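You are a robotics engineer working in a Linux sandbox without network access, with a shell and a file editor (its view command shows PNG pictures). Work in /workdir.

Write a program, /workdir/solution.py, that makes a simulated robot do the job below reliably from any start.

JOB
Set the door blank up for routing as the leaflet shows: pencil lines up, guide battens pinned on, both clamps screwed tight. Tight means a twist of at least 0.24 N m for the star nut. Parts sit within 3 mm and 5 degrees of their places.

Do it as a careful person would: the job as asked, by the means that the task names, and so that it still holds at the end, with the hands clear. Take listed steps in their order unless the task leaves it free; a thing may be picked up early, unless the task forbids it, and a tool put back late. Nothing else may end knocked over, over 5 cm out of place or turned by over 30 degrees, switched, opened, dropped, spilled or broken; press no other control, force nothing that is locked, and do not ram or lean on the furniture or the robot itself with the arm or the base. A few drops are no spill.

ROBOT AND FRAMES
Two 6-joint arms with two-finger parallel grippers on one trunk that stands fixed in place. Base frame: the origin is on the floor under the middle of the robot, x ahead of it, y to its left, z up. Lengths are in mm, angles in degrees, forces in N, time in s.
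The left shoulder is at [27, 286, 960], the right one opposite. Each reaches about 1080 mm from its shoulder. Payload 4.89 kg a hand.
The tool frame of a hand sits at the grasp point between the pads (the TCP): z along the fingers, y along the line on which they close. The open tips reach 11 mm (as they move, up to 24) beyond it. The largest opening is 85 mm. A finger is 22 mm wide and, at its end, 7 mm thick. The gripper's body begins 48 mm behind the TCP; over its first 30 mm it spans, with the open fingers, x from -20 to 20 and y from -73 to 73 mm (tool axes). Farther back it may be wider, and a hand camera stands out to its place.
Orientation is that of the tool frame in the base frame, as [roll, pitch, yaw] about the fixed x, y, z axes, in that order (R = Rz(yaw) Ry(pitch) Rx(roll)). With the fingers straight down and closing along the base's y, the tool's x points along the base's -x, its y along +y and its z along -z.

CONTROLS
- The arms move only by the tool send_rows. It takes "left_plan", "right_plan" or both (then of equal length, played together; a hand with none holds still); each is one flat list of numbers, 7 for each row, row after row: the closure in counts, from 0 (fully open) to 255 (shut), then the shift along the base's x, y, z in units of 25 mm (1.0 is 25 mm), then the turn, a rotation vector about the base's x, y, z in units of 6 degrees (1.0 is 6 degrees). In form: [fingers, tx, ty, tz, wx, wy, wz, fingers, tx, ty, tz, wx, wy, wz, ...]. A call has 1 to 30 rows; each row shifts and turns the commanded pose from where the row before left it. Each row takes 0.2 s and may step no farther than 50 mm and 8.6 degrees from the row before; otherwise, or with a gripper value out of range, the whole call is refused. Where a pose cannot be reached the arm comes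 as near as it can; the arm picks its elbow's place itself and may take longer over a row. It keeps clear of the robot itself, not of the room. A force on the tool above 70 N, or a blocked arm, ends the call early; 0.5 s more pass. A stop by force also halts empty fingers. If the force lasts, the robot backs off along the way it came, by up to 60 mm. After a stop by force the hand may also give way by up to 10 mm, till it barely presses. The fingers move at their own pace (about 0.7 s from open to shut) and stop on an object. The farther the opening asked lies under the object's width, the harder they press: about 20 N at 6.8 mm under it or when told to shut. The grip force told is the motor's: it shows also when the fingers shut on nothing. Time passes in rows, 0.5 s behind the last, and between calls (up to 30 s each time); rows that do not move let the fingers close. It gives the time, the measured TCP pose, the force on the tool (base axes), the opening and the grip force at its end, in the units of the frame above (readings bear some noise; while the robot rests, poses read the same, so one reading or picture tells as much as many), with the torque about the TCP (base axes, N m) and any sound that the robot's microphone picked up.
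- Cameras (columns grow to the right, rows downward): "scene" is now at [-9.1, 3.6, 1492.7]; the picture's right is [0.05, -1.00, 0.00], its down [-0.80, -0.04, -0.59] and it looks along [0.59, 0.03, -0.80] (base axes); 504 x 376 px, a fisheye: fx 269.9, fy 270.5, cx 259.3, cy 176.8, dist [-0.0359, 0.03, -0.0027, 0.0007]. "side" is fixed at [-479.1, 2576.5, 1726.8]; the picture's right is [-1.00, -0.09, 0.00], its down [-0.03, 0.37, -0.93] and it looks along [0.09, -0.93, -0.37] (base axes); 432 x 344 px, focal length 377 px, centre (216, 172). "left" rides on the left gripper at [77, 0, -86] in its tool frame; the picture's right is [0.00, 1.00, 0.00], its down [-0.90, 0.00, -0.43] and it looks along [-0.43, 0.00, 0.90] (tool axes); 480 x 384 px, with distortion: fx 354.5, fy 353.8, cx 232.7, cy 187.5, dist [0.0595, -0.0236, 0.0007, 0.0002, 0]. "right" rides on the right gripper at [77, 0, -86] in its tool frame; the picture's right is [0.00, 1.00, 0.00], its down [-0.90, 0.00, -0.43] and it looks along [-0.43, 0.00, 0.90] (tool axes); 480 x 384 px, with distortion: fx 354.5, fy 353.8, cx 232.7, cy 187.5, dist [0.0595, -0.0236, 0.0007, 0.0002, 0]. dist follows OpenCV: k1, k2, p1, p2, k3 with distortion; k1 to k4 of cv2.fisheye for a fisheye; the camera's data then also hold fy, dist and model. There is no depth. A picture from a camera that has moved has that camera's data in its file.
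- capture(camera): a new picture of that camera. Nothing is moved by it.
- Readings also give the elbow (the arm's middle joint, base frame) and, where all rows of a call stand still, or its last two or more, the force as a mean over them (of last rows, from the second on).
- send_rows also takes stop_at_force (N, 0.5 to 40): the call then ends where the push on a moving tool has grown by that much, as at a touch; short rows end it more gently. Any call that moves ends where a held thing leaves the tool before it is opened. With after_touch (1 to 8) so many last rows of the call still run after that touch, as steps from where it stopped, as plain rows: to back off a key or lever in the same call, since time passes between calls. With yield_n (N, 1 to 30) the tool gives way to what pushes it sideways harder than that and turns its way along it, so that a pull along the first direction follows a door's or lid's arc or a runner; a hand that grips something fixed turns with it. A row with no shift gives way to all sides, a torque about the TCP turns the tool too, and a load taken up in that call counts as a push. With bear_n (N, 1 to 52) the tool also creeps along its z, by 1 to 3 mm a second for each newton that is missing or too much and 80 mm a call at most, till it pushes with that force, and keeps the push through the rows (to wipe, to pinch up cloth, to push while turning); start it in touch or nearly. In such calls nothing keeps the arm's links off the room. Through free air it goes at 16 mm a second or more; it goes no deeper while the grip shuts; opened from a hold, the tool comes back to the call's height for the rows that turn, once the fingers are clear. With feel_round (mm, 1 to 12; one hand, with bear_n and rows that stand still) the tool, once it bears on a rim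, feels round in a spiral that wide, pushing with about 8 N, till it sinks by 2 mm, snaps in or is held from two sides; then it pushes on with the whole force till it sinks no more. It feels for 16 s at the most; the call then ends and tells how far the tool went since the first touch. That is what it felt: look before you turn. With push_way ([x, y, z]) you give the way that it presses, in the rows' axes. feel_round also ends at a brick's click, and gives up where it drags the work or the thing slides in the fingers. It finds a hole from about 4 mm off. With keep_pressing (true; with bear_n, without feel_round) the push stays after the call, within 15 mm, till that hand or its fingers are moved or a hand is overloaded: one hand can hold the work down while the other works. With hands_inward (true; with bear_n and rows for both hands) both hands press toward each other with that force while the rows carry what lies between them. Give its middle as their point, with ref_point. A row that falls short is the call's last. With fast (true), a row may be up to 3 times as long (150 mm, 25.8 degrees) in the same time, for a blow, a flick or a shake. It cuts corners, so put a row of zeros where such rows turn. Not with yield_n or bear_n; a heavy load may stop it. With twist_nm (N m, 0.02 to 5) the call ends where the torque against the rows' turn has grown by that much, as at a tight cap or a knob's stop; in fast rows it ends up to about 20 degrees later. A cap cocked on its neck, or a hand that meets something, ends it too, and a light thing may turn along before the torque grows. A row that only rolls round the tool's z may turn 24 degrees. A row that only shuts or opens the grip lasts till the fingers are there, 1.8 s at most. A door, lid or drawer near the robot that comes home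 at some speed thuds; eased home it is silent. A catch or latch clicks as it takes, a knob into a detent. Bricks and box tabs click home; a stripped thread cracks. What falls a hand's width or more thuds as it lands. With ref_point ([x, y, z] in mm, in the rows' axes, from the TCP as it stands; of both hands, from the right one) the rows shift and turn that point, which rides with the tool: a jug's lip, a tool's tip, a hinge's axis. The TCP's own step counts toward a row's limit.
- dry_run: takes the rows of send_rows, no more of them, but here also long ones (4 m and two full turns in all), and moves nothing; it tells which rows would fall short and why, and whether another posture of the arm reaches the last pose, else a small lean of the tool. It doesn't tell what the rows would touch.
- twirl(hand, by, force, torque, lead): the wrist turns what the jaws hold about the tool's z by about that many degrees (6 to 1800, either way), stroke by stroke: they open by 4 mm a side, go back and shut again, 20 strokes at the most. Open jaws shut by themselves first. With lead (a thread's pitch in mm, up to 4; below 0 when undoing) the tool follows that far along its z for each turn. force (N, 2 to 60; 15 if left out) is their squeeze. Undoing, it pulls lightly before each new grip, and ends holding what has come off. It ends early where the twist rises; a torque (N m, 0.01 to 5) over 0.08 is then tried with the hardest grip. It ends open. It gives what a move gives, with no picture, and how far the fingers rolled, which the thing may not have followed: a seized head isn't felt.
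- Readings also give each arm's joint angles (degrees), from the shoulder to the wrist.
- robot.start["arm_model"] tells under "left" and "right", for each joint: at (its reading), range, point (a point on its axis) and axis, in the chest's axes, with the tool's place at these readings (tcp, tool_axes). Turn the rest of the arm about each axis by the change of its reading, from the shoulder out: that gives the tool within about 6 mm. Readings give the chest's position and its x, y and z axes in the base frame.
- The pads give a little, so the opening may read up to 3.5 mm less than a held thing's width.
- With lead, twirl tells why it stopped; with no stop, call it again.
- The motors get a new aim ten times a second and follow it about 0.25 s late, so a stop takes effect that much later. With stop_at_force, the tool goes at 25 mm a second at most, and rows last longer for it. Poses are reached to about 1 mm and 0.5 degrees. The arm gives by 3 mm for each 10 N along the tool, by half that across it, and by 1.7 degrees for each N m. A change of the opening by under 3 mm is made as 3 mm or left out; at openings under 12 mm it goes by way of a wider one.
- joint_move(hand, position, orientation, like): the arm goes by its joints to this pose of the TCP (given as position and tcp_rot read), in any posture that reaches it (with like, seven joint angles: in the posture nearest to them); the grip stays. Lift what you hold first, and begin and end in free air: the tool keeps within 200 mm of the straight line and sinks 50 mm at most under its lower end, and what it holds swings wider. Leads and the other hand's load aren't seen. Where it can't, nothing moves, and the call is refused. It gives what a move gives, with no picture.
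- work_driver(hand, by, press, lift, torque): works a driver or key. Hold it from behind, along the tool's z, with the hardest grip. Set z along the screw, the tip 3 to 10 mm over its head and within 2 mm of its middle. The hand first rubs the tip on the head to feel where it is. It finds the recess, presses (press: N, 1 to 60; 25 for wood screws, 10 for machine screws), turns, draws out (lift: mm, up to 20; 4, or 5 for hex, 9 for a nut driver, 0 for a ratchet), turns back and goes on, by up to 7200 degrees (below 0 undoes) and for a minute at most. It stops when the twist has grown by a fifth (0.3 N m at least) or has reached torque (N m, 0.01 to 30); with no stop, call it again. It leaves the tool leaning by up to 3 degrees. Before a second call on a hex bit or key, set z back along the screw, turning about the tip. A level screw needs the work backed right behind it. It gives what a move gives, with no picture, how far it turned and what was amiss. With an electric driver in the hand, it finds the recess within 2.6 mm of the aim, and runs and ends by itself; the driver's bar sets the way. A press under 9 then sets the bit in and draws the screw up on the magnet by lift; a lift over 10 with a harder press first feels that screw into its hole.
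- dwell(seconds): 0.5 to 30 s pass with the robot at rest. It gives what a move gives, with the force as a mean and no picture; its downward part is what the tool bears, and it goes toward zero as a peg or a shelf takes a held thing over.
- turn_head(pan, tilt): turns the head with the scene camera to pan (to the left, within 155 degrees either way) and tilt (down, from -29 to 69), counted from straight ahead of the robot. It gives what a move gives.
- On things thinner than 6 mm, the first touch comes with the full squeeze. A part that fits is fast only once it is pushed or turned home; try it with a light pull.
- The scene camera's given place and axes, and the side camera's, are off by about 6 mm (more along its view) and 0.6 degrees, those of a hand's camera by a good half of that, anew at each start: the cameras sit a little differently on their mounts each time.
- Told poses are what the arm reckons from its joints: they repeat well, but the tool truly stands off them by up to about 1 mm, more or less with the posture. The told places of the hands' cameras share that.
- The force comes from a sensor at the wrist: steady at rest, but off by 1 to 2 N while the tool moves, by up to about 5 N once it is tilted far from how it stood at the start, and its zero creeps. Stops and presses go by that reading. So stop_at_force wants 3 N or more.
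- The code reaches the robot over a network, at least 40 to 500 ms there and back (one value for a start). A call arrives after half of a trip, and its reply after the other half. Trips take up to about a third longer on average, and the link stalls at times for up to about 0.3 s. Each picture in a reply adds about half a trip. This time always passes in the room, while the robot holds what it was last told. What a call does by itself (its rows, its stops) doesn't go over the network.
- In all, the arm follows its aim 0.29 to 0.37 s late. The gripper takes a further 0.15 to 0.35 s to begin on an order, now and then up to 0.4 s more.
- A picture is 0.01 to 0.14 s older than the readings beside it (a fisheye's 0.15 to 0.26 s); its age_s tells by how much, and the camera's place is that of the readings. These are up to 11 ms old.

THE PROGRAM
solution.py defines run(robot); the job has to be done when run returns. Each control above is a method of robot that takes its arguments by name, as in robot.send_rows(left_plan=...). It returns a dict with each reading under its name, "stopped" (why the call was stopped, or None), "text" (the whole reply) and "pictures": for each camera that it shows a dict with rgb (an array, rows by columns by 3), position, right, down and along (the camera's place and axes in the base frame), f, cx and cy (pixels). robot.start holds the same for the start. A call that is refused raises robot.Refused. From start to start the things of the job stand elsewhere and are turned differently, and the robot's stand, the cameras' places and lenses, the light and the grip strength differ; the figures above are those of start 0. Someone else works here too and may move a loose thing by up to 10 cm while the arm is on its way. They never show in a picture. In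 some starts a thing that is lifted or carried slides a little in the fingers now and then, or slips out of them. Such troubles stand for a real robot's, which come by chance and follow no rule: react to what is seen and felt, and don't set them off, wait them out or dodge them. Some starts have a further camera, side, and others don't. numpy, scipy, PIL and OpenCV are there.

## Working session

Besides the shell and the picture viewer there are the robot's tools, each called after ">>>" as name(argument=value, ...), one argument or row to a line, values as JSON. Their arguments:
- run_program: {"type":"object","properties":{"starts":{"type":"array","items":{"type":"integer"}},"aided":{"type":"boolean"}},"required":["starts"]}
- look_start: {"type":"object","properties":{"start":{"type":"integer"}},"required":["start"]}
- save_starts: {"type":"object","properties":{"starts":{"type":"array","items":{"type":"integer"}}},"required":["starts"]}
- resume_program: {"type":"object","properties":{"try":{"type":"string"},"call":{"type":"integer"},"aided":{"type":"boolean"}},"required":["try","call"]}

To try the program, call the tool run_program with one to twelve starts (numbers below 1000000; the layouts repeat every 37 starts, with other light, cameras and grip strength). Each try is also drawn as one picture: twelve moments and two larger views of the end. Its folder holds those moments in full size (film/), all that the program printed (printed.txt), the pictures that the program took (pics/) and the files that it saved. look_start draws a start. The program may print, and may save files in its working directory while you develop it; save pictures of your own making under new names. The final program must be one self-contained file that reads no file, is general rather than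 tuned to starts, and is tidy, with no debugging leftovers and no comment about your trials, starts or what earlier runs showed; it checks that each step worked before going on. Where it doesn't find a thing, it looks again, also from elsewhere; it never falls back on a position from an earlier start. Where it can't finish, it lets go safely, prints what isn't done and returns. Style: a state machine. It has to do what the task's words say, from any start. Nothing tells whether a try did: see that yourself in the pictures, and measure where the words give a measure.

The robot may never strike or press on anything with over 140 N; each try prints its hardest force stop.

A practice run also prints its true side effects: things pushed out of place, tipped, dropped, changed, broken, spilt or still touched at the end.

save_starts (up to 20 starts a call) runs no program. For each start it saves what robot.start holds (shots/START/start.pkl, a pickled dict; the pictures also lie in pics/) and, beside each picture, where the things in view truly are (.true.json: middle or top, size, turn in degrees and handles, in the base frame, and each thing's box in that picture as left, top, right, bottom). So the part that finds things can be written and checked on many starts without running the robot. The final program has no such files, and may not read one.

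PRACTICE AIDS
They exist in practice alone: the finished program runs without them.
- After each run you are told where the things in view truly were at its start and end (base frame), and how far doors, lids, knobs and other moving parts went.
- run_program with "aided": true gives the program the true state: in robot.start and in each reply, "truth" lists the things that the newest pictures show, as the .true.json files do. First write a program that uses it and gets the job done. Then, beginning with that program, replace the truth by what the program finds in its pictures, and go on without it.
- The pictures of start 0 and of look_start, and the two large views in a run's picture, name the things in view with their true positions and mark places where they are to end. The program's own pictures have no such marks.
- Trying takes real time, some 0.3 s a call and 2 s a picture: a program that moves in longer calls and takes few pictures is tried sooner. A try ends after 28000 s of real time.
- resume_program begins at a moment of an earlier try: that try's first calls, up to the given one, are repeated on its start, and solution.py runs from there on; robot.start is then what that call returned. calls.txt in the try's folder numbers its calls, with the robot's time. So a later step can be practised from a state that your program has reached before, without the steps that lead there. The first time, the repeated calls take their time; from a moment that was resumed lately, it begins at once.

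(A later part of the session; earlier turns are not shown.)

```bash
cd /workdir && cat src/g_plan.py
```

```text
# ---------------------------------------------------------------- choosing grips

HOVER = 42.0
ROOM_COST = {8: 0.0, 4: 0.3, 2: 1.5, 1: 4.0, 0: np.inf}

# The way into a seat, as (shift toward the jig's middle, height) of the part; the last is where it is let go.
WAYS_IN = {STRIP: ((2.5, 48), (2.5, 14), (0, 14), (0, 0)),
           DOOR: ((0, 29), (0, 0)),
           LONG: ((2.5, 17), (2.5, 0.5), (-1.4, 0.5)),
           SHORT: ((-2.0, 14), (-2.0, 6), (0.5, 6), (0.5, 0)),
           PIN: ((0, 31), (0, 11)),
           BAR: ((0, 34), (0, 0)),
           NUT: ((0, 22), (0, 10))}


class Grip:
    """A way to hold a thing, given by the point between the fingertips as the thing lies.

    A direct grip serves to seat the part or, where it has fallen over, to right it."""

    def __init__(self, kind, x, y, low, angles, width, cost, direct, slack=((18, 0), (11, 0.3), (6, 1.5)), roll=0):
        yaw, tilt, skew = angles
        self.slack = ((8, 0.3),) if skew else slack
        rise = 11 * abs(np.sin(np.radians(tilt))) + (width / 2 + 11.5) * abs(np.sin(np.radians(skew)))
        tool = hand_pose((x, y, low + rise), yaw, tilt, skew)
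        self.pose = flat(0, 0, 0, roll) * kind.lying.inv() * tool.moved(-tip_reach(width) * tool.R[:, 2])
        self.width, self.direct = width, direct
        self.cost, self.family = cost + abs(skew) * 0.4, self


class Shove:
    """A way to push a lying thing along with the shut fingertips, from behind a point of one of its faces."""

    GAP = 4.5
    width, slack = 0, ((0, 0),)

    def __init__(self, kind, point, inward, steer, aside, yaw, tilt, skew):
        way, across, _ = turn("z", inward + steer).T
        tool = hand_pose(aside * across, inward + steer + yaw, tilt, skew) * Pose((0, 0, -tip_reach(0)))
        skin = tool(hand_skin(0)[0])
        lift = max(point[2] - skin[np.abs(skin @ across) < 3.6, 2].min(initial=99), 0.8 - skin[:, 2].min())
        depth = kind.size[2] - lift - skin[:, 2]
        self.central = all((skin[depth > 2.2] @ across * side > 1).any() for side in SIGNS)
        lead = (skin[depth > 0] @ way).max(initial=-99) + self.GAP + abs(steer) / 10
        self.pose = kind.lying.inv() * tool.moved((*point[:2], lift) - lead * way)
        self.way, self.steer = kind.lying.R.T @ way, steer
        self.swing = kind.lying.inv() * flat(*point, steer) * flat(*point).inv() * kind.lying
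        self.cost, self.family = (tilt / 35) ** 2 + abs(skew) / 12 + abs(aside) / 3 + abs(steer) / 15, (kind, inward)


TILTS = [(tilt, (tilt / 18) ** 2) for tilt in (0, 8, 15, 22, 30, 38, 45, -8, -15, -22, -30, -40)]


def pin_grips():
    """By the head from behind, which seats it; else across, end to end, by the head's two faces, or standing."""
    found = [Grip(PIN, 7 - 11 * np.cos(np.radians(tilt)), 0, 0.3, (0, tilt, 0), 14, abs(tilt + 45) / 10, True)
             for tilt in (-45, -38, -52)]
    found += [Grip(PIN, x, 0, 1.5, (yaw, tilt, 0), 14 if x > -10 else 6, cost + extra, False)
              for x, extra in ((7, 0), (12, 1), (2, 1), (16, 1.8), (-2, 1.8), (-14, 2), (-20, 2.5), (-26, 3.5))
              for yaw in (0, 180) for tilt, cost in TILTS if abs(tilt) < 25]
    endwise = [(-6, y, 1.8, 0, 40, 3 + y / 4) for y in (0, 4)] + [(7, 14.6, 1.8, 0, 14, 6)]
    endwise += [(7, y, 9.7 - 0.44 * skew, skew, 14, 3 + y / 4) for y in (0, 4, 7, 9) for skew in (0, 6, 12)]
    found += [Grip(PIN, x, side * y, low, (way * 90, 0, way * skew), width, cost + extra, False, roll=roll)
              for x, y, low, skew, width, extra in endwise for side in SIGNS for way in SIGNS
              for roll, cost in TILTS if abs(roll) < 35]
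    return found + [Grip(PIN, x, 0, low, (yaw, tilt * np.cos(np.radians(yaw)), 0), 14, 2 + x / 5, False)
                    for x, low in ((3, -4), (6, -4), (3, 0), (6, 0)) for yaw in (0, 180) for tilt in (-65, -85)]


def slat_grips(kind):
    """Across a strip, batten or bar, anywhere along it."""
    length, width, _ = kind.size
    least, most = {LONG: 38, SHORT: 5}.get(kind, 0), length / 2 + (3 if kind.period == 180 else -30)
    offsets = [offset for offset in least + 12 * np.arange(-15, 15) if abs(offset) < most]
    return [Grip(kind, -offset, 0, 1.8, (yaw, tilt, skew), width, cost + (offset / (length / 4)) ** 2,
                 kind in ORDER and skew == 0 and -25 < tilt < 35 and least <= offset < min(least + 38, length / 2 - 12))
            for offset in offsets for yaw in range(0, kind.period, 180) for tilt, cost in TILTS for skew in (0, 7, -7, 13, -13)]


def righting_grips(kind):
    """Grips that leave the wrist enough swing to turn a fallen part back."""
    length, width, height = kind.size
    if kind.proper is NUT:
        return [Grip(kind, -8, 0, 1.0, (0, -62, 0), 34.8, 0, True)]
    if height > width:
        return [Grip(kind, x * length, 0, 13, (yaw, tilt, 0), width, cost + 4 * abs(x), True)
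                for x in (0, 0.15, -0.15) for yaw in (0, 180) for tilt, cost in TILTS if abs(tilt) < 20]
    return [Grip(kind, length / 2 - 38, 0, 1.8, (0, -50, 0), width, 0, True)]


@lru_cache(maxsize=None)
def grips(kind):
    """All grips for a kind, the best first."""
    if kind is DOOR:
        found = [Grip(kind, 0, 0, 2.0, (90, tilt, 0), 28, cost, True, ((14.5, 0),)) for tilt, cost in TILTS if abs(tilt) < 25]
    elif kind.proper is NUT:
        found = [Grip(kind, 0, 0, max(2.0, 7 - abs(tilt) / 5) if kind is NUT else 1.5, (0, tilt, 0), 34.8, cost,
                      kind is NUT and tilt == 0) for tilt, cost in TILTS]
    else:
        found = pin_grips() if kind is PIN else slat_grips(kind)
    return sorted(found + ([] if kind in ORDER else righting_grips(kind)), key=lambda grip: grip.cost)


@lru_cache(maxsize=None)
def shoves(kind):
    """All shoves for a kind, the best first. A pin rolls sideways, so it is pushed on its head's top or hooked under it."""
    length, width, _ = kind.size
    if kind is PIN:
        faces = [((14, 0, 1.5), 180, steer) for steer in (0, 12, -12, 24, -24)] + [((0, 0, 9.7), 0, steer) for steer in (0, 12, -12)]
    else:
        faces = [((-length / 2, 0, 1.4), 0, 0), ((0, -width / 2, 1.4), 90, 0)]
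    stances = [(yaw, sign * tilt, 0) for yaw, sign in ((0, 1), (180, -1)) for tilt in (0, -15, -30, -45)]
    stances += [(sign * 90, tilt, sign * skew) for sign in SIGNS for tilt in (0, 7, -7, 15, -15, 30, -30, 45, -45) for skew in (0, 14, -20)]
    found = [Shove(kind, np.array(point), inward, steer, aside, *angles) for point, inward, steer in faces
             for aside in (0, 3, -3, 6, -6, 8, -8, 9.5, -9.5) for angles in stances]
    return sorted((shove for shove in found if shove.central), key=lambda shove: shove.cost)


def variants(kind, pose):
    """The poses that look the same."""
    round_thing = kind is PIN and pose.lean < 50 or kind is NUT and pose.lean > 20
    return [pose * flat(0, 0, 0, yaw) for yaw in range(0, 360, 20 if round_thing else kind.period)]


def hold_cost(relief, hand, tool, grip, hover=HOVER):
    """How tight the tool pose is for the open hand (infinite if it won't do), and the best opening for it."""
    if not (relief.reaches(hand, tool) and relief.reaches(hand, tool.raised(hover))):
        return np.inf, None
    reach, roll, _ = posture(hand, tool)
    strain = max(0.0, 12 - reach) / 12 + (roll / 200) ** 2 + max(0.0, 130 - tool.lean) / 5
    return min((strain + cost + ROOM_COST[relief.room(tool, grip.width + slack)], grip.width + slack)
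               for slack, cost in grip.slack)


class Move:
    """One thing taken by one hand to its seat or, with no seat, carried or pushed to a free place on the table."""

    def __init__(self, cost, hand, thing, source, grip, opening):
        self.cost, self.hand, self.thing, self.grip = cost, hand, thing, grip
        self.opening = self.release = opening
        self.twist = thing.pose.inv() * source
        self.target = self.seat = self.distance = self.way = None
        self.placed = False

    @property
    def source(self):
        return self.thing.pose * self.twist

    @property
    def tool(self):
        return self.source * self.grip.pose

    def shoved(self, distance):
        """The shift of a shove that goes so far, and the thing's pose after it."""
        shift = distance * unit(self.source.R @ self.grip.way * [1, 1, 0])
        return shift, (self.source * self.grip.swing).moved(shift)


def picks(relief, thing, options, leeway=1.0):
    """Ways to get at the thing with these grips, from the best to those that cost so much more."""
    found, bound = [], np.inf
    for grip in options:
        if grip.cost > bound:
            break
        for hand, source in itertools.product(HANDS, variants(thing.kind, thing.pose)):
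            cost, opening = hold_cost(relief, hand, source * grip.pose, grip)
            cost += grip.cost + 1.5 * relief.bench.failed_grips[grip.family]
            if np.isfinite(cost):
                found.append(Move(cost, hand, thing, source, grip, opening))
                bound = min(bound, cost + leeway)
    return sorted((move for move in found if move.cost <= bound), key=lambda move: move.cost)


def seating_move(relief, thing, seat):
    """The best way to take the thing straight to its seat; the target is given in the jig's frame."""
    kind, moves = thing.kind, []
    top, low = WAYS_IN[kind][0][1], WAYS_IN[kind][-1][1]
    for move in picks(relief, thing, [grip for grip in grips(kind) if grip.direct], np.inf):
        if moves and move.cost > min(other.cost for other in moves):
            break
        ends = [(*hold_cost(relief, move.hand, (relief.bench.jig * target).raised(low) * move.grip.pose, move.grip, top - low + 10),
                 target) for target in variants(kind, seat)]
        cost, move.release, move.target = min(ends, key=lambda end: end[0])
        move.cost, move.seat = move.cost + cost, seat
        moves += [move] * bool(np.isfinite(cost))
    return min(moves, key=lambda move: move.cost, default=None)


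def free_places(relief, kind, near):
    """Poses on the open table with room round the thing, those along its front and near a pose first."""
    bench = relief.bench
    skin = box_skin(*zip(kind.skin.min(0) - 12, kind.skin.max(0) + 12), 12.0)
    middle = (bench.front + bench.jig.p[0] - JIG.size[0] / 2) / 2
    spots = itertools.product((0, 20, -20, 90, 160, 230), bench.jig.p[1] + np.arange(-400, 401, 40),
                              range(0, max(kind.period, 180), 45))
    for dx, y, yaw in sorted(spots, key=lambda s: abs(s[0] - 5) * 3 + abs(s[1] - near.p[1]) + 30 * (s[2] % 90 > 0)):
        pose = flat(middle + dx, y, bench.table, yaw) * kind.lying
        footprint = pose(skin) * [1, 1, 0] + UP * (bench.table + 1)
        if footprint[:, 0].min() > bench.front + 10 and relief.gap(footprint, 8) > 0:
            yield pose


def righting_way(bench, kind, place, grip):
    """Tool poses that set a fallen part down on a place, turned far enough to come to lie better.

    An upturned batten goes end over end: its far end trails on the table while it swings between the pads."""
    length, width, height = kind.size
    if kind.proper is NUT or height > width:
        goal = resting(bench, place * kind.righted * grip.pose, grip)
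        return [goal.raised(20), goal]
    way = []
    for angle in range(20, 91, 10):
        sin, cos = np.sin(np.radians(angle)), np.cos(np.radians(angle))
        pivot = (length / 2 + (90 - angle) / 4 - (length - 30) * sin, 0, (length - 30) * cos + 14 * sin)
        way.append(place * hand_pose(pivot, 0, np.interp(angle, (45, 90), (60, 25))) * Pose((0, 0, 9 - tip_reach(width))))
    return [way[0].raised(15)] + way[1:]


def righting_move(relief, thing):
    """A way to turn a part that has fallen over and to lay it on a free place."""
    kind, plans = thing.kind, []
    starts = picks(relief, thing, [grip for grip in grips(kind) if grip.direct and thing.pose.lean < 8], 2.0)[:6]
    for rank, place in enumerate(itertools.islice(free_places(relief, kind.proper, thing.pose), 24 if starts else 0)):
        for move, target in itertools.product(starts, variants(kind.proper, place)):
            way = righting_way(relief.bench, kind, target, move.grip)
            cost, release = hold_cost(relief, move.hand, way[-1], move.grip)
            if all(relief.reaches(move.hand, tool, 8.0) and relief.room(tool, move.grip.width) > 2 for tool in way):
                plans.append((move.cost + cost + 0.05 * rank, move, target, way, release))
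    cost, move, *plan = min(plans, key=lambda plan: plan[0], default=(np.inf, None))
    if not np.isfinite(cost):
        return None
    move.cost, (move.target, move.way, move.release) = cost, plan
    return move


def direct_move(relief, thing, seat):
    return seating_move(relief, thing, seat) if thing.kind in ORDER else righting_move(relief, thing)


def staging_move(relief, thing, seat):
    """A way to lay the thing down where a direct grip can be had."""
    kind, bench, plans = thing.kind, relief.bench, []
    starts = picks(relief, thing, grips(kind))[:4]
    for place in itertools.islice(free_places(relief, kind, thing.pose), 150 if starts else 0):
        options = [(move.cost + hold_cost(relief, move.hand, resting(bench, target * move.grip.pose, move.grip), move.grip)[0],
                    move, target)
                   for move in starts for target in variants(kind, place)]
        cost, move, target = min(options, key=lambda option: option[0])
        onward = np.isfinite(cost) and direct_move(relief, Thing(kind, place), seat)
        if onward:
            plans.append((cost + onward.cost + 0.05 * len(plans), move, target))
        if len(plans) == 8:
            break
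    if not plans:
        return None
    cost, move, move.target = min(plans, key=lambda plan: plan[0])
    move.cost = cost + 2
    return move


def resting(bench, tool, grip):
    """The tool's pose, raised if the fingers would stand in the table."""
    return tool.raised(max(0.0, bench.table + 0.6 - tool(hand_skin(round(grip.width))[0])[:, 2].min()))


def shoving_move(relief, thing):
    """A way to push the thing to where the fingers get round it."""
    kind, groups, plans = thing.kind, defaultdict(list), []
    core = np.vstack([SHANK[5:], box_skin((-4, 4), (-4, 4), (1, 13), 4.0)]) if kind is PIN else box_skin(*np.outer(kind.size[:2] / 2 - (3, 9), SIGNS), (2, 2), 6.0)
    for move in picks(relief, thing, shoves(kind), np.inf):
        groups[tuple(move.shoved(100)[0].round())].append(move)
    for able in groups.values():
        for distance in range(10, 181, 10):
            shift, pose = able[0].shoved(distance)
            able = [m for m in able[:30] if np.isfinite(hold_cost(relief, m.hand, m.tool.moved(shift), m.grip)[0])]
            if not able or relief.gap(pose(core), 1) < 0 or pose(core)[:, 0].min() < relief.bench.front + 20:
                break
            onward = distance % 20 == 0 and picks(relief, Thing(kind, pose), grips(kind), 0.0)
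            if onward:
                plans.append((able[0].cost + onward[0].cost + distance / 80, able[0], distance))
            if onward and onward[0].cost < 0.7:
                break
    if not plans:
        return None
    cost, move, move.distance = min(plans, key=lambda plan: plan[0])
    move.cost = cost + 5
    return move


def best_move(bench, things, seat, aside=False):
    """The best move toward filling the seat with one of these things, or toward setting one aside."""
    reliefs = [(Relief(bench.without(thing)), thing) for thing in things]
    moves = [] if aside else [direct_move(*pair, seat) for pair in reliefs]
    if all(move is None or move.cost > 6 for move in moves):
        moves += [staging_move(*pair, seat) for pair in reliefs]
    if all(move is None or move.cost > 7 for move in moves):
        moves += [shoving_move(*pair) for pair in reliefs]
    return min(filter(None, moves), key=lambda move: move.cost, default=None)
```

```bash
cd /workdir && cat src/f_find.py
```

```text
# ---------------------------------------------------------------- finding things

CELL = 2.0
ON_TABLE = (6, 6, 0.3, 0, 0, 5)
PIN_AT_REST = (3, 3, 0.3, 0, 0, 8)


def hulls_of(models):
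    return [pose(hull) for shape, pose in models for hull in shape.hulls()]


class Mosaic:
    """The views laid on a level plane in cells of 2 mm, leaving out what the fingers and known things cover."""

    def __init__(self, views, z, known=(), grow=1):
        rim = np.vstack([v.on_level([(0, 0), (v.width, 0), (0, v.height), (v.width, v.height)], z) for v in views])
        self.corner = np.maximum(rim[:, :2].min(0), (480, -800)) // CELL * CELL
        far = np.maximum(np.minimum(rim[:, :2].max(0), (1250, 800)), self.corner + 20)
        x, y = np.meshgrid(*(np.arange(a, b, CELL) for a, b in zip(self.corner, far)), indexing="ij")
        points, hulls = np.dstack([x, y, np.full_like(x, z)]), hulls_of(known)
        self.views, self.points, self.pixels, self.weights = views, points, [], []
        for view in views:
            pixels = view.project(points)
            free = sample((~(view.hidden | view.silhouette(hulls, grow))).astype(np.float32), pixels) > 0.9
            self.pixels.append(pixels)
            self.weights.append((free & view.inside(pixels)) * unit(view.camera.p - points)[..., 2] ** 16)
        self.seen = sum(self.weights) > 0

    def layers(self, colour):
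        return [sample(v.colours[colour].astype(np.float32), pixels) for v, pixels in zip(self.views, self.pixels)]

    def share(self, colour):
        """How much of each cell has this colour, with the most upright views counting most."""
        total = sum(w * layer for w, layer in zip(self.weights, self.layers(colour)))
        return (total / np.maximum(sum(self.weights), 1e-30)).astype(np.float32)

    def place(self, cell):
        return self.corner + CELL * np.asarray(cell, float)


def rectangles(mosaic, kind, limit, within=True):
    """Places (x, y, yaw) where a patch of the kind's size and colour stands free, the best first."""
    both = np.dstack([mosaic.share(kind.colour) * within, mosaic.seen]).astype(np.float32)
    if both[..., 0].sum() < 0.4 * kind.size[0] * kind.size[1] / CELL ** 2:
        return []
    length, width = (max(1, int(s / CELL) - 3) for s in kind.size[:2])
    ends, sides = (int(s / 2 / CELL) + 3 for s in kind.size[:2])
    side, found = int(np.hypot(*both.shape[:2])), []
    for yaw in np.arange(0, min(kind.period, 180), np.clip(500 / kind.size[0], 2, 15)):
        spin = turn("z", yaw)[:2, :2]
        shift = np.array(both.shape[:2]) / 2 - spin @ (side / 2, side / 2)
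        turned = cv2.warpAffine(both, np.c_[spin[::-1, ::-1], shift[::-1]], (side, side), flags=cv2.WARP_INVERSE_MAP)
        filled, seen = cv2.split(cv2.blur(turned, (width, length)))
        across, along = cv2.blur(turned[..., 0], (width, 2)), cv2.blur(turned[..., 0], (2, length))
        border = (np.maximum(np.roll(across, ends, 0), np.roll(across, -ends, 0))
                  + np.maximum(np.roll(along, sides, 1), np.roll(along, -sides, 1)))
        score = (filled / np.maximum(seen, 0.55) - 0.4 * border + 0.2 * (seen - 1)).astype(np.float32)
        for _ in range(limit):
            _, best, _, (column, row) = cv2.minMaxLoc(score)
            if best < 0.45:
                break
            found.append((best, *mosaic.place(spin @ (row, column) + shift), yaw))
            score[max(0, row - ends):row + ends, max(0, column - sides):column + sides] = 0
    kept = []
    for _, x, y, yaw in sorted(found, reverse=True):
        if not any((np.abs(flat(a, b, 0, c).local((x, y, 0))[:2]) < kind.size[:2] * 0.6).all() for a, b, c in kept):
            kept.append((x, y, yaw))
    return kept[:limit]


def nearest_views(views, point, count=3):
    """Those views that show the point best."""
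    showing = [v for v in views if v.inside(v.project(point), -40)]
    return sorted(showing, key=lambda v: norm(v.project(point) - (v.width / 2, v.height * 0.4)))[:count]


def ranked(things):
    return sorted(things, key=lambda thing: -thing.support)


def fit_at(kind, place, views, known, spread):
    """The best fit of a kind among the ways in which it may rest on a place."""
    poses = [place * rest for rest in kind.rests]
    fits = [fit_pose(kind.shape, pose, views, spread, known, 7.0, place) for pose in poses[:4]]
    if max(support for _, support in fits) < 0.75:
        poses = sorted(poses[4:], key=lambda pose: -sum(Trace(view, kind.shape, pose, reach=3).clearness for view in views))
        fits += [fit_pose(kind.shape, pose, views, spread, known, 7.0, place) for pose in poses[:16]]
    return Thing(kind, *max(fits, key=lambda fit: fit[1]))


def flat_fits(kind, views, bench):
    """The things of a kind that lie on the table (the door: on its rest) besides the known, the best first."""
    level, known, fits, found = bench.table + (REST.size[2] if kind is DOOR else 0), bench.models(), [], []
    for outline in (kind, *(posture for posture in kind.postures if posture.size[1] < kind.size[1])):
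        if sum(fit.support > 0.85 for fit in fits) < bench.missing(kind):
            mosaic = Mosaic(views, level + 0.7 * outline.size[2], known)
            for x, y, yaw in rectangles(mosaic, outline, kind.count + 2, bench.on_table(mosaic.points)):
                place = flat(x, y, level, yaw)
                options = [fit_at(posture, place, nearest_views(views, place.p), known, ON_TABLE) for posture in kind.postures]
                fits.append(max(options, key=lambda fit: fit.support + 0.1 * (fit.kind is kind)))
    for fit in ranked(fits):
        if (fit.support > 0.55 and colour_share(fit, views, known)[0] > 0.3
                and all(norm(fit.pose.p - other.pose.p) > 12 for other in found)):
            found.append(fit)
    return found


SHANK = np.array([(0, 0, z) for z in range(-21, -2, 2)], float)


def pin_pose(head, yaw, rise):
    """A pin with its head's middle here and its shank rising by so many degrees."""
    return Pose(head, turn("z", yaw) @ turn("y", 90 + rise)) * Pose((0, 0, -7))


def lying_pin_fits(head, views, bench):
    """Fits of a pin that lies on its head here, for the directions in which a shank stands out most."""
    poses = [pin_pose(head, yaw, 0) for yaw in range(0, 360, 6)]
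    lines = np.array([[pose(SHANK + (0, y, 0)) for y in (-5.5, 0, 5.5)] for pose in poses])
    contrast = np.zeros(len(poses))
    for view in views:
        pixels = view.project(lines)
        left, middle, right = np.moveaxis(sample(view.tone, pixels), 1, 0)
        contrast += (np.minimum(norm(middle - left), norm(middle - right)).clip(0, 0.5) * view.shows(pixels).all(1)).mean(1)
    peaks = (contrast >= np.maximum(np.roll(contrast, 1), np.roll(contrast, -1))) & (contrast > 0.7 * contrast.max())
    fits = []
    for i in [i for i in np.argsort(-contrast) if peaks[i] and contrast[i] > 0.07 * len(views)][:3]:
        propped = [pin_pose(head, 6 * i, rise) for rise in range(0, 52, 2)]
        free = ~bench.fills(np.array([pose(SHANK) for pose in propped]) - 3 * UP).any(1)
        fits += [fit_pose(PIN.shape, propped[k], views, PIN_AT_REST, bench.models(), 4.5, flat(*head)) for k in {0, free.argmax()}]
    return [(pose, support) for pose, support in fits if bench.fills(pose(SHANK)).mean() < 0.3]


def leans(pose, bench):
    """Whether a pin can stand like this: its tip on something, its head against something, and clear of both."""
    collar = np.array([(11 * np.cos(a), 11 * np.sin(a), z) for a in np.arange(12) * np.pi / 6 for z in (-4, 7)])
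    return (bench.fills(pose((0, 0, -26)) - 6 * UP) and bench.fills(pose(collar)).any()
            and not bench.fills(pose(SHANK) + UP).any())


def leaning_pin_fits(head, views, bench):
    """Fits of a pin that holds its head up here."""
    poses = [pin_pose(head, yaw, rise) for rise in range(-84, -11, 12) for yaw in np.arange(0, 360, 14 / np.cos(np.radians(rise)))]
    poses = sorted((pose for pose in poses if leans(pose, bench)),
                   key=lambda pose: -sum(Trace(view, PIN.shape, pose, reach=2).clearness for view in views))
    fits = [fit_pose(PIN.shape, pose, views, (3, 3, 3, 6, 6, 0), bench.models(), 4.5, pose * Pose((0, 0, 7)))
            for pose in poses[:5]]
    return [(pose, support - 0.1) for pose, support in fits if pose.lean < 75 and leans(pose, bench)]


def pin_fits(view, centre, views, bench):
    """Fits of a pin to a blue patch: lying on something level, or where the other views show blue too."""
    ray = np.array([view.on_level(centre, bench.table + height)[0] for height in np.arange(7, 90, 2.0)])
    heads = [view.on_level(centre, level + 7)[0] for level in (bench.table, *(bench.jig.p[2] + np.array([0, 18, 30, 46])))]
    heads = [h for h in heads if bench.fills(h - 9 * UP) and not bench.fills(h)] or heads[:1]
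    showing = lambda head: [v for v in nearest_views(views, head) if v.shows(v.project(head))]
    fits = [fit for head in heads for fit in lying_pin_fits(head, showing(head), bench)]
    votes = sum(sample(v.colours["blue"].astype(np.float32), v.project(ray)) * v.shows(v.project(ray)) for v in views)
    agreed = ray[votes > votes.max() - 0.5]
    if max((fit[1] for fit in fits), default=0) < 0.7 and np.ptp(agreed[:, 2]) < 45 and agreed[:, 2].mean() > bench.table + 13:
        fits += leaning_pin_fits(agreed.mean(0), showing(agreed.mean(0)), bench)
    return fits


def head_centres(view, bench):
    """Pixels at which the view may show the head of an unknown pin; a large patch may be several that touch."""
    known = hulls_of(t.model for t in bench.things if t.kind.colour == "blue")
    count, labels = cv2.connectedComponents((view.colours["blue"] & ~view.hidden & ~view.silhouette(known, 2)).astype(np.uint8))
    for label in range(1, count):
        pixels = np.argwhere(labels == label)[:, ::-1].astype(float)
        point = view.on_level(pixels.mean(0), bench.table + 7)[0]
        area = len(pixels) * (norm(point - view.camera.p) / view.K[0, 0]) ** 2
        if 70 < area < 750 and bench.on_table(point):
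            pixels = pixels[np.argsort(pixels @ np.linalg.eigh(np.cov(pixels.T))[1][:, 1])]
            for heads in range(1 + int(area / 450), 2 + int(area / 270)):
                yield from (part.mean(0) for part in np.array_split(pixels, heads))


def find_pins(views, bench):
    """The pins that the views show besides the known ones, the best first."""
    fits, pins = [], []
    for view in views:
        for centre in head_centres(view, bench):
            sure = [pose((0, 0, 7)) for pose, support in fits if support > 0.7]
            if all(norm(view.on_level(centre, head[2])[0] - head) > 9 for head in sure):
                fits += sorted(pin_fits(view, centre, views, bench), key=lambda fit: fit[1])[-1:]
    for pose, support in sorted(fits, key=lambda fit: -fit[1]):
        head = pose((0, 0, 7))
        if support > 0.45 and all(norm(view.on_level(view.project(head), other[2])[0] - other) > 10
                                  for other in (pin.pose((0, 0, 7)) for pin in pins) for view in nearest_views(views, head, 1)):
            pins.append(Thing(PIN, pose, support))
    return pins


def find_jig(views, table):
    """The jig's pose, from its board's size and its edges; None where no view shows it."""
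    fits = [fit_pose(JIG.shape, flat(x, y, table + BOARD, wrap(yaw, 180)), views, (10, 10, 10, 0, 0, 3), reach=14.0)
            for x, y, yaw in rectangles(Mosaic(views, table + BOARD), JIG, 3)]
    pose, support = max(fits, key=lambda fit: fit[1], default=(None, 0))
    return pose if support > 0.25 else None


def calibrate(views, jig):
    """The camera's true mount on the hand and the jig's pose, from views of the jig and of the hand's own pads."""
    spread = (2.5, 2.5, 2.5, 0.4, 0.4, 0.4, 6, 6, 6, 0, 0, 2)
    x = np.zeros(12)
    for width, widths in passes(10.0) + passes(3.0):
        for view in views:
            view.remount(MOUNT.nudged(x))
        on_jig = [t for t in (Trace(v, JIG.shape, jig.nudged(x[6:]), reach=width) for v in views) if t.count]
        on_pads = [Trace(v, finger_shape(v.opening), v.tool, reach=1.5 * width, masked=False) for v in views[-2:]]

        def shifts(values):
            mount, pose = MOUNT.nudged(values), jig.nudged(values[6:])
            return ([t.shift(pose, t.view.tool * mount) for t in on_jig]
                    + [t.shift(t.view.tool, t.view.tool * mount) for t in on_pads])

        x, matched = settle_edges(on_jig + on_pads, shifts, x, spread, widths)
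    for view in views:
        view.remount(MOUNT.nudged(x))
    return MOUNT.nudged(x), jig.nudged(x[6:]), float(matched.mean())


def table_edge(views, table, axis):
    """The least x (axis 0) or y (axis 1) at which the views show table."""
    mosaic = Mosaic(views, table)
    counts = cv2.erode((mosaic.share("table") > 0.5).astype(np.uint8), np.ones((5, 5), np.uint8)).sum(1 - axis)
    wide = np.flatnonzero(counts * CELL > 80)
    return mosaic.corner[axis] + CELL * (wide[0] - 2) if len(wide) else None


def map_clutter(views, bench):
    """Heights for whatever else stands on the table: small things count as low, a wide board as leaning back."""
    mosaic = Mosaic(views, bench.table, bench.models(), grow=4)
    bare = np.any([(layer < 0.5) & (w > 0) for layer, w in zip(mosaic.layers("any"), mosaic.weights)], 0)
    other = (mosaic.seen & ~bare).astype(np.uint8)
    first = np.maximum((np.array([bench.front + 8, bench.wall + 24]) - mosaic.corner) // CELL, 0).astype(int)
    other[:first[0]] = other[:, :first[1]] = 0
    other = cv2.morphologyEx(other, cv2.MORPH_OPEN, np.ones((5, 5), np.uint8))
    count, labels, stats, _ = cv2.connectedComponentsWithStats(other)
    heights = np.zeros(other.shape + (2,), np.float32)
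    for label in range(1, count):
        patch = labels == label
        if stats[label, cv2.CC_STAT_WIDTH] * CELL > 250:
            heights[patch, 1] = 1
        else:
            heights[patch, 0] = 85 if patch.sum() * CELL ** 2 > 5000 else 25
    to_map = np.c_[np.eye(2) * CELL, (mosaic.corner - MAP_CORNER)[::-1]]
    heights, board = cv2.split(cv2.warpAffine(heights, to_map, MAP_SIZE[::-1], flags=cv2.INTER_NEAREST))
    bench.backdrop = np.maximum.accumulate(board, 0) > 0
    bench.clutter = np.maximum(heights, np.minimum(2.4 * np.cumsum(bench.backdrop, 0), 280)).astype(np.float32)


def find_things(views, bench, kinds):
    """Adds to the bench's things those of these kinds that the views show besides the known ones."""
    for kind in kinds:
        missing = bench.missing(kind)
        if missing > 0:
            found = find_pins(views, bench) if kind is PIN else flat_fits(kind, views, bench)
            bench.things += found[:missing]


FLAT_KINDS = (DOOR, STRIP, LONG, SHORT, BLOCK, BAR, NUT)


def colour_share(thing, views, others):
    """How much of the thing's top the views show, and how much of that has its colour."""
    points = thing.pose(thing.kind.patch)
    seen, coloured = np.zeros(len(points), bool), np.zeros(len(points), bool)
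    for view in views:
        pixels = view.project(points)
        shown = view.shows(pixels)
        for shape, pose in others:
            shown &= ~shape.hides(pose, points, view.camera.p)
        seen |= shown
        coloured |= shown & (sample(view.colours[thing.kind.colour].astype(np.float32), pixels) > 0.5)
    return seen.mean(), coloured.sum() / max(1, seen.sum())


def refit(thing, views, bench):
    """Brings a loose thing's pose and posture up to date; tells whether it still lies about there."""
    kind, rest = thing.kind, bench.without(thing)
    others = rest.models()
    if kind is PIN:
        fits = [Thing(PIN, *fit_pose(PIN.shape, thing.pose, views, PIN_AT_REST, others, 4.5, flat(*thing.pose((0, 0, 7)))))]
        fits += [pin.doubted(0.05) for pin in find_pins(views, rest) if norm(pin.pose.p - thing.pose.p) < 15]
    else:
        fit = lambda posture, pose: Thing(posture, *fit_pose(posture.shape, pose, views, ON_TABLE, others, 7.0, flat(*pose.p)))
        fits = [fit(kind, thing.pose)]
        if fits[0].support < 0.85:
            fits += [fit(other, thing.pose * spin).doubted(0.15) for other in kind.proper.postures for spin in other.rests[:4]
                     if other is not kind]
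    fits = [fit for fit in ranked(fits) if fit.support > (0.45 if fit.kind is kind else 0.73)
            and colour_share(fit, views, others)[1] > 0.6]
    if fits:
        thing.kind, thing.pose = fits[0].kind, fits[0].pose
    return bool(fits)


def refresh(views, bench, wanted=None):
    """Follows the loose things in view; returns those that have gone from their places."""
    gone = []
    for thing in bench.loose():
        seen, coloured = colour_share(thing, views, bench.without(thing).models())
        if (seen > 0.6 or thing is wanted) and not refit(thing, views, bench) and (coloured < 0.85 or thing is wanted):
            gone.append(thing)
    bench.things = [t for t in bench.things if t not in gone or t.kind is REST]
    find_things(views, bench, FLAT_KINDS + (PIN,))
    return gone


def fit_in_hand(kind, view, known, others=()):
    """The pose of a held thing and how well it matches: about as known, or slid and turned between the pads."""
    y, z = view.tool.R[:, 1], known.R[:, 2]
    if kind is PIN:
        middle, firm, free = known((0, 0, 7)), (0.2, 0.4, 1.0, 3.0, 0.5, 0), (1.5, 0.4, 2.0, 3.0, 6.0, 0)
        slides = itertools.product((0,), (0,), range(-4, 9, 2), (-3, 0, 3), range(-48, 49, 6), (0,))
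    else:
        middle, firm, free = view.tool((0, 0, 16)), (2.0, 0.4, 1.0, 0.6, 1.0, 0.7), (3.0, 0.4, 2.0, 0.6, 3.0, 0.7)
        slides = itertools.product(range(-8, 9, 2), (0,), (-9, -5, -1, 3), (0,), range(-18, 19, 4), (0,))
    x = unit(cross(y, z))
    pivot = Pose(middle, np.c_[x, cross(z, x), z])
    moved = lambda change: (pivot.nudged(change) * pivot.inv() * known, pivot.nudged(change))
    stays = [moved((0, 0, 0, swing, 0, 0)) for swing in ((0, -3, 3) if kind is PIN else (0,))]
    best = max((fit_pose(kind.shape, pose, [view], firm, others, 5.0, at) for pose, at in stays), key=lambda fit: fit[1])
    if best[1] < 0.9:
        starts = sorted(map(moved, slides), key=lambda start: -Trace(view, kind.shape, start[0], others, 1.5).clearness)
        slid = max((fit_pose(kind.shape, pose, [view], free, others, 4.0, at) for pose, at in starts[:6]), key=lambda fit: fit[1])
        if slid[1] > best[1] + (0.12 if kind in (PIN, NUT) else 0.06):
            return slid
    return best


# ---------------------------------------------------------------- finding a part that has fallen

def edge_field(view, bench):
    """The direction of the edges over the table, as a doubled angle's cosine and sine, leaving out those of known things."""
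    dy, dx = np.gradient(view.tone, axis=(0, 1))
    field = np.dstack([(dx * dx - dy * dy).sum(2), (2 * dx * dy).sum(2)]) / ((dx * dx + dy * dy).sum(2) + 0.07 ** 2)[..., None]
    pixels, known = np.indices((view.width, view.height)).T, bench.models()
    elsewhere = ~bench.on_table(view.on_level(pixels, bench.table), 0).reshape(view.hidden.shape)
    explained = cv2.dilate(elsewhere.astype(np.uint8), np.ones((15, 15), np.uint8)) | view.hidden
    for model in known:
        trace = Trace(view, *model, known, 0.0)
        for pixel, normal in zip(trace.pixels, trace.normals):
            ends = [tuple((pixel + side * 2.5 * normal[::-1] * [1, -1]).round().astype(int)) for side in SIGNS]
            cv2.line(explained, *ends, 1, 4)
    return (field * (1 - explained)[..., None]).astype(np.float32)


def resting_states(kind, relief, places, inset):
    """For rows (x, y, yaw): rows (x, y, z, yaw, pitch, roll) of the part lying as low as it can on what is there."""
    u, v = (np.linspace(-1, 1, int(size / 9) + 2, dtype=np.float32) * (size / 2 - inset) for size in kind.size[:2])
    c, s = (f(np.radians(places[:, 2]))[:, None, None] for f in (np.cos, np.sin))
    cells = map_cells(places[:, None, None, :2] + np.stack([c * u[:, None] - s * v, s * u[:, None] + c * v], -1))
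    under = relief.layers[2][cells[..., 0], cells[..., 1]]
    slopes = np.array([0] + [side * a for a in (0.03, 0.06, 0.1, 0.15, 0.21, 0.28, 0.37, 0.5, 0.7) for side in SIGNS], np.float32)
    along = np.stack([(under - a * u[:, None]).max(1) for a in slopes], 1)
    heights = np.stack([(along - b * v).max(2) for b in slopes], 2) + 2 * (np.abs(slopes)[:, None] + np.abs(slopes))
    a, b = np.unravel_index(heights.reshape(len(places), -1).argmin(1), heights.shape[1:])
    return np.c_[places[:, :2], relief.bench.table + heights.min((1, 2)), places[:, 2],
                 np.degrees(np.arctan(np.c_[-slopes[a], slopes[b]]))]


def edge_match(kind, states, views, fields):
    """How well the edges of the part's top meet edges in the views, for each row of states."""
    top = np.flatnonzero(kind.shape.points[:, 2] > 0.49 * kind.size[2])
    top = top[np.linspace(0, len(top) - 1, 60).astype(int)]
    turns = Rotation.from_euler("ZYX", states[:, 3:], degrees=True).as_matrix().transpose(0, 2, 1)
    points, tangents = kind.shape.points[top] @ turns + states[:, None, :3], kind.shape.tangents[top] @ turns
    match = np.zeros(len(states))
    for view, field in zip(views, fields):
        pixels = view.project(points)
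        x, y = np.moveaxis(unit(view.project(points + tangents) - pixels + 1e-9), 2, 0)
        match -= ((sample(field, pixels) * np.dstack([x * x - y * y, 2 * x * y])).sum(2) * view.inside(pixels)).mean(1)
    return match


def lies_still(thing, relief):
    """Whether a thing can lie so: sunk into nothing, and borne on both sides of its middle."""
    kind, pose = thing.kind, thing.pose
    borne = kind.skin[relief.gaps(pose(kind.skin), 4) < 5, 0]
    return relief.bench.fills(pose(kind.core)).mean() < 0.1 and borne.min(initial=99) < 8 and borne.max(initial=-99) > -8


def find_fallen(kind, views, bench, near, spread):
    """Fits of a part that lies anyhow, on the jig or on other things, within about the spread (mm) of a pose."""
    random, relief, known = np.random.default_rng(0), Relief(bench), bench.models()
    fields = [edge_field(view, bench) for view in views]
    blurred = lambda width: [cv2.GaussianBlur(field, (0, 0), width) for field in fields]
    coarse, states = blurred(3.5), []
    for scale, inset in itertools.product(np.linspace(0.1, 1, int(spread / 9)) * spread, (1.0, 6.0)):
        places = random.normal((*near.p[:2], near.yaw), scale * np.array([1, 1, 110 / kind.size[0]]), (2000, 3))
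        places[::2, 2] += 180
        places[::3, 2] += random.uniform(0, 360, len(places[::3]))
        batch = resting_states(kind, relief, places, inset)
        states.append(batch[np.argsort(-edge_match(kind, batch, views, coarse))[:8]])
    states = np.vstack(states)
    step = np.array([3, 3, 4, 250 / kind.size[0], 350 / kind.size[0], min(4, 200 / kind.size[1])])
    for width in (3.5, 3.0, 2.5, 2.0, 2.0, 1.5, 1.5, 1.0):
        tries = states[:, None] + random.normal(0, step * width / 3, (len(states), 40, 6)) * (np.arange(40) > 0)[:, None]
        match = edge_match(kind, tries.reshape(-1, 6), views, blurred(width)).reshape(len(states), -1)
        states = tries[np.arange(len(states)), match.argmax(1)][np.argsort(-match.max(1))[:max(12, len(states) * 2 // 3)]]
    poses = [Pose(state[:3], Rotation.from_euler("ZYX", state[3:], degrees=True).as_matrix()) for state in states]
    things = [Thing(kind, *fit_pose(kind.shape, pose, views, (4, 4, 4, 4, 4, 4), known, 6.0)) for pose in poses]
    return [thing for thing in things if lies_still(thing, relief) and colour_share(thing, views, known)[1] > 0.6]


def locate(postures, views, bench, near, spread):
    """Fits of a part that is not among the known things and lies in one of these postures, round about a pose."""
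    if postures[0] is PIN:
        return find_pins(views, bench)
    found = flat_fits(postures[0], views, bench)
    if not found or found[0].support < 0.85:
        found += [thing.doubted(0.05) for posture in postures for thing in find_fallen(posture, views, bench, near, spread)]
    return ranked(found)
```

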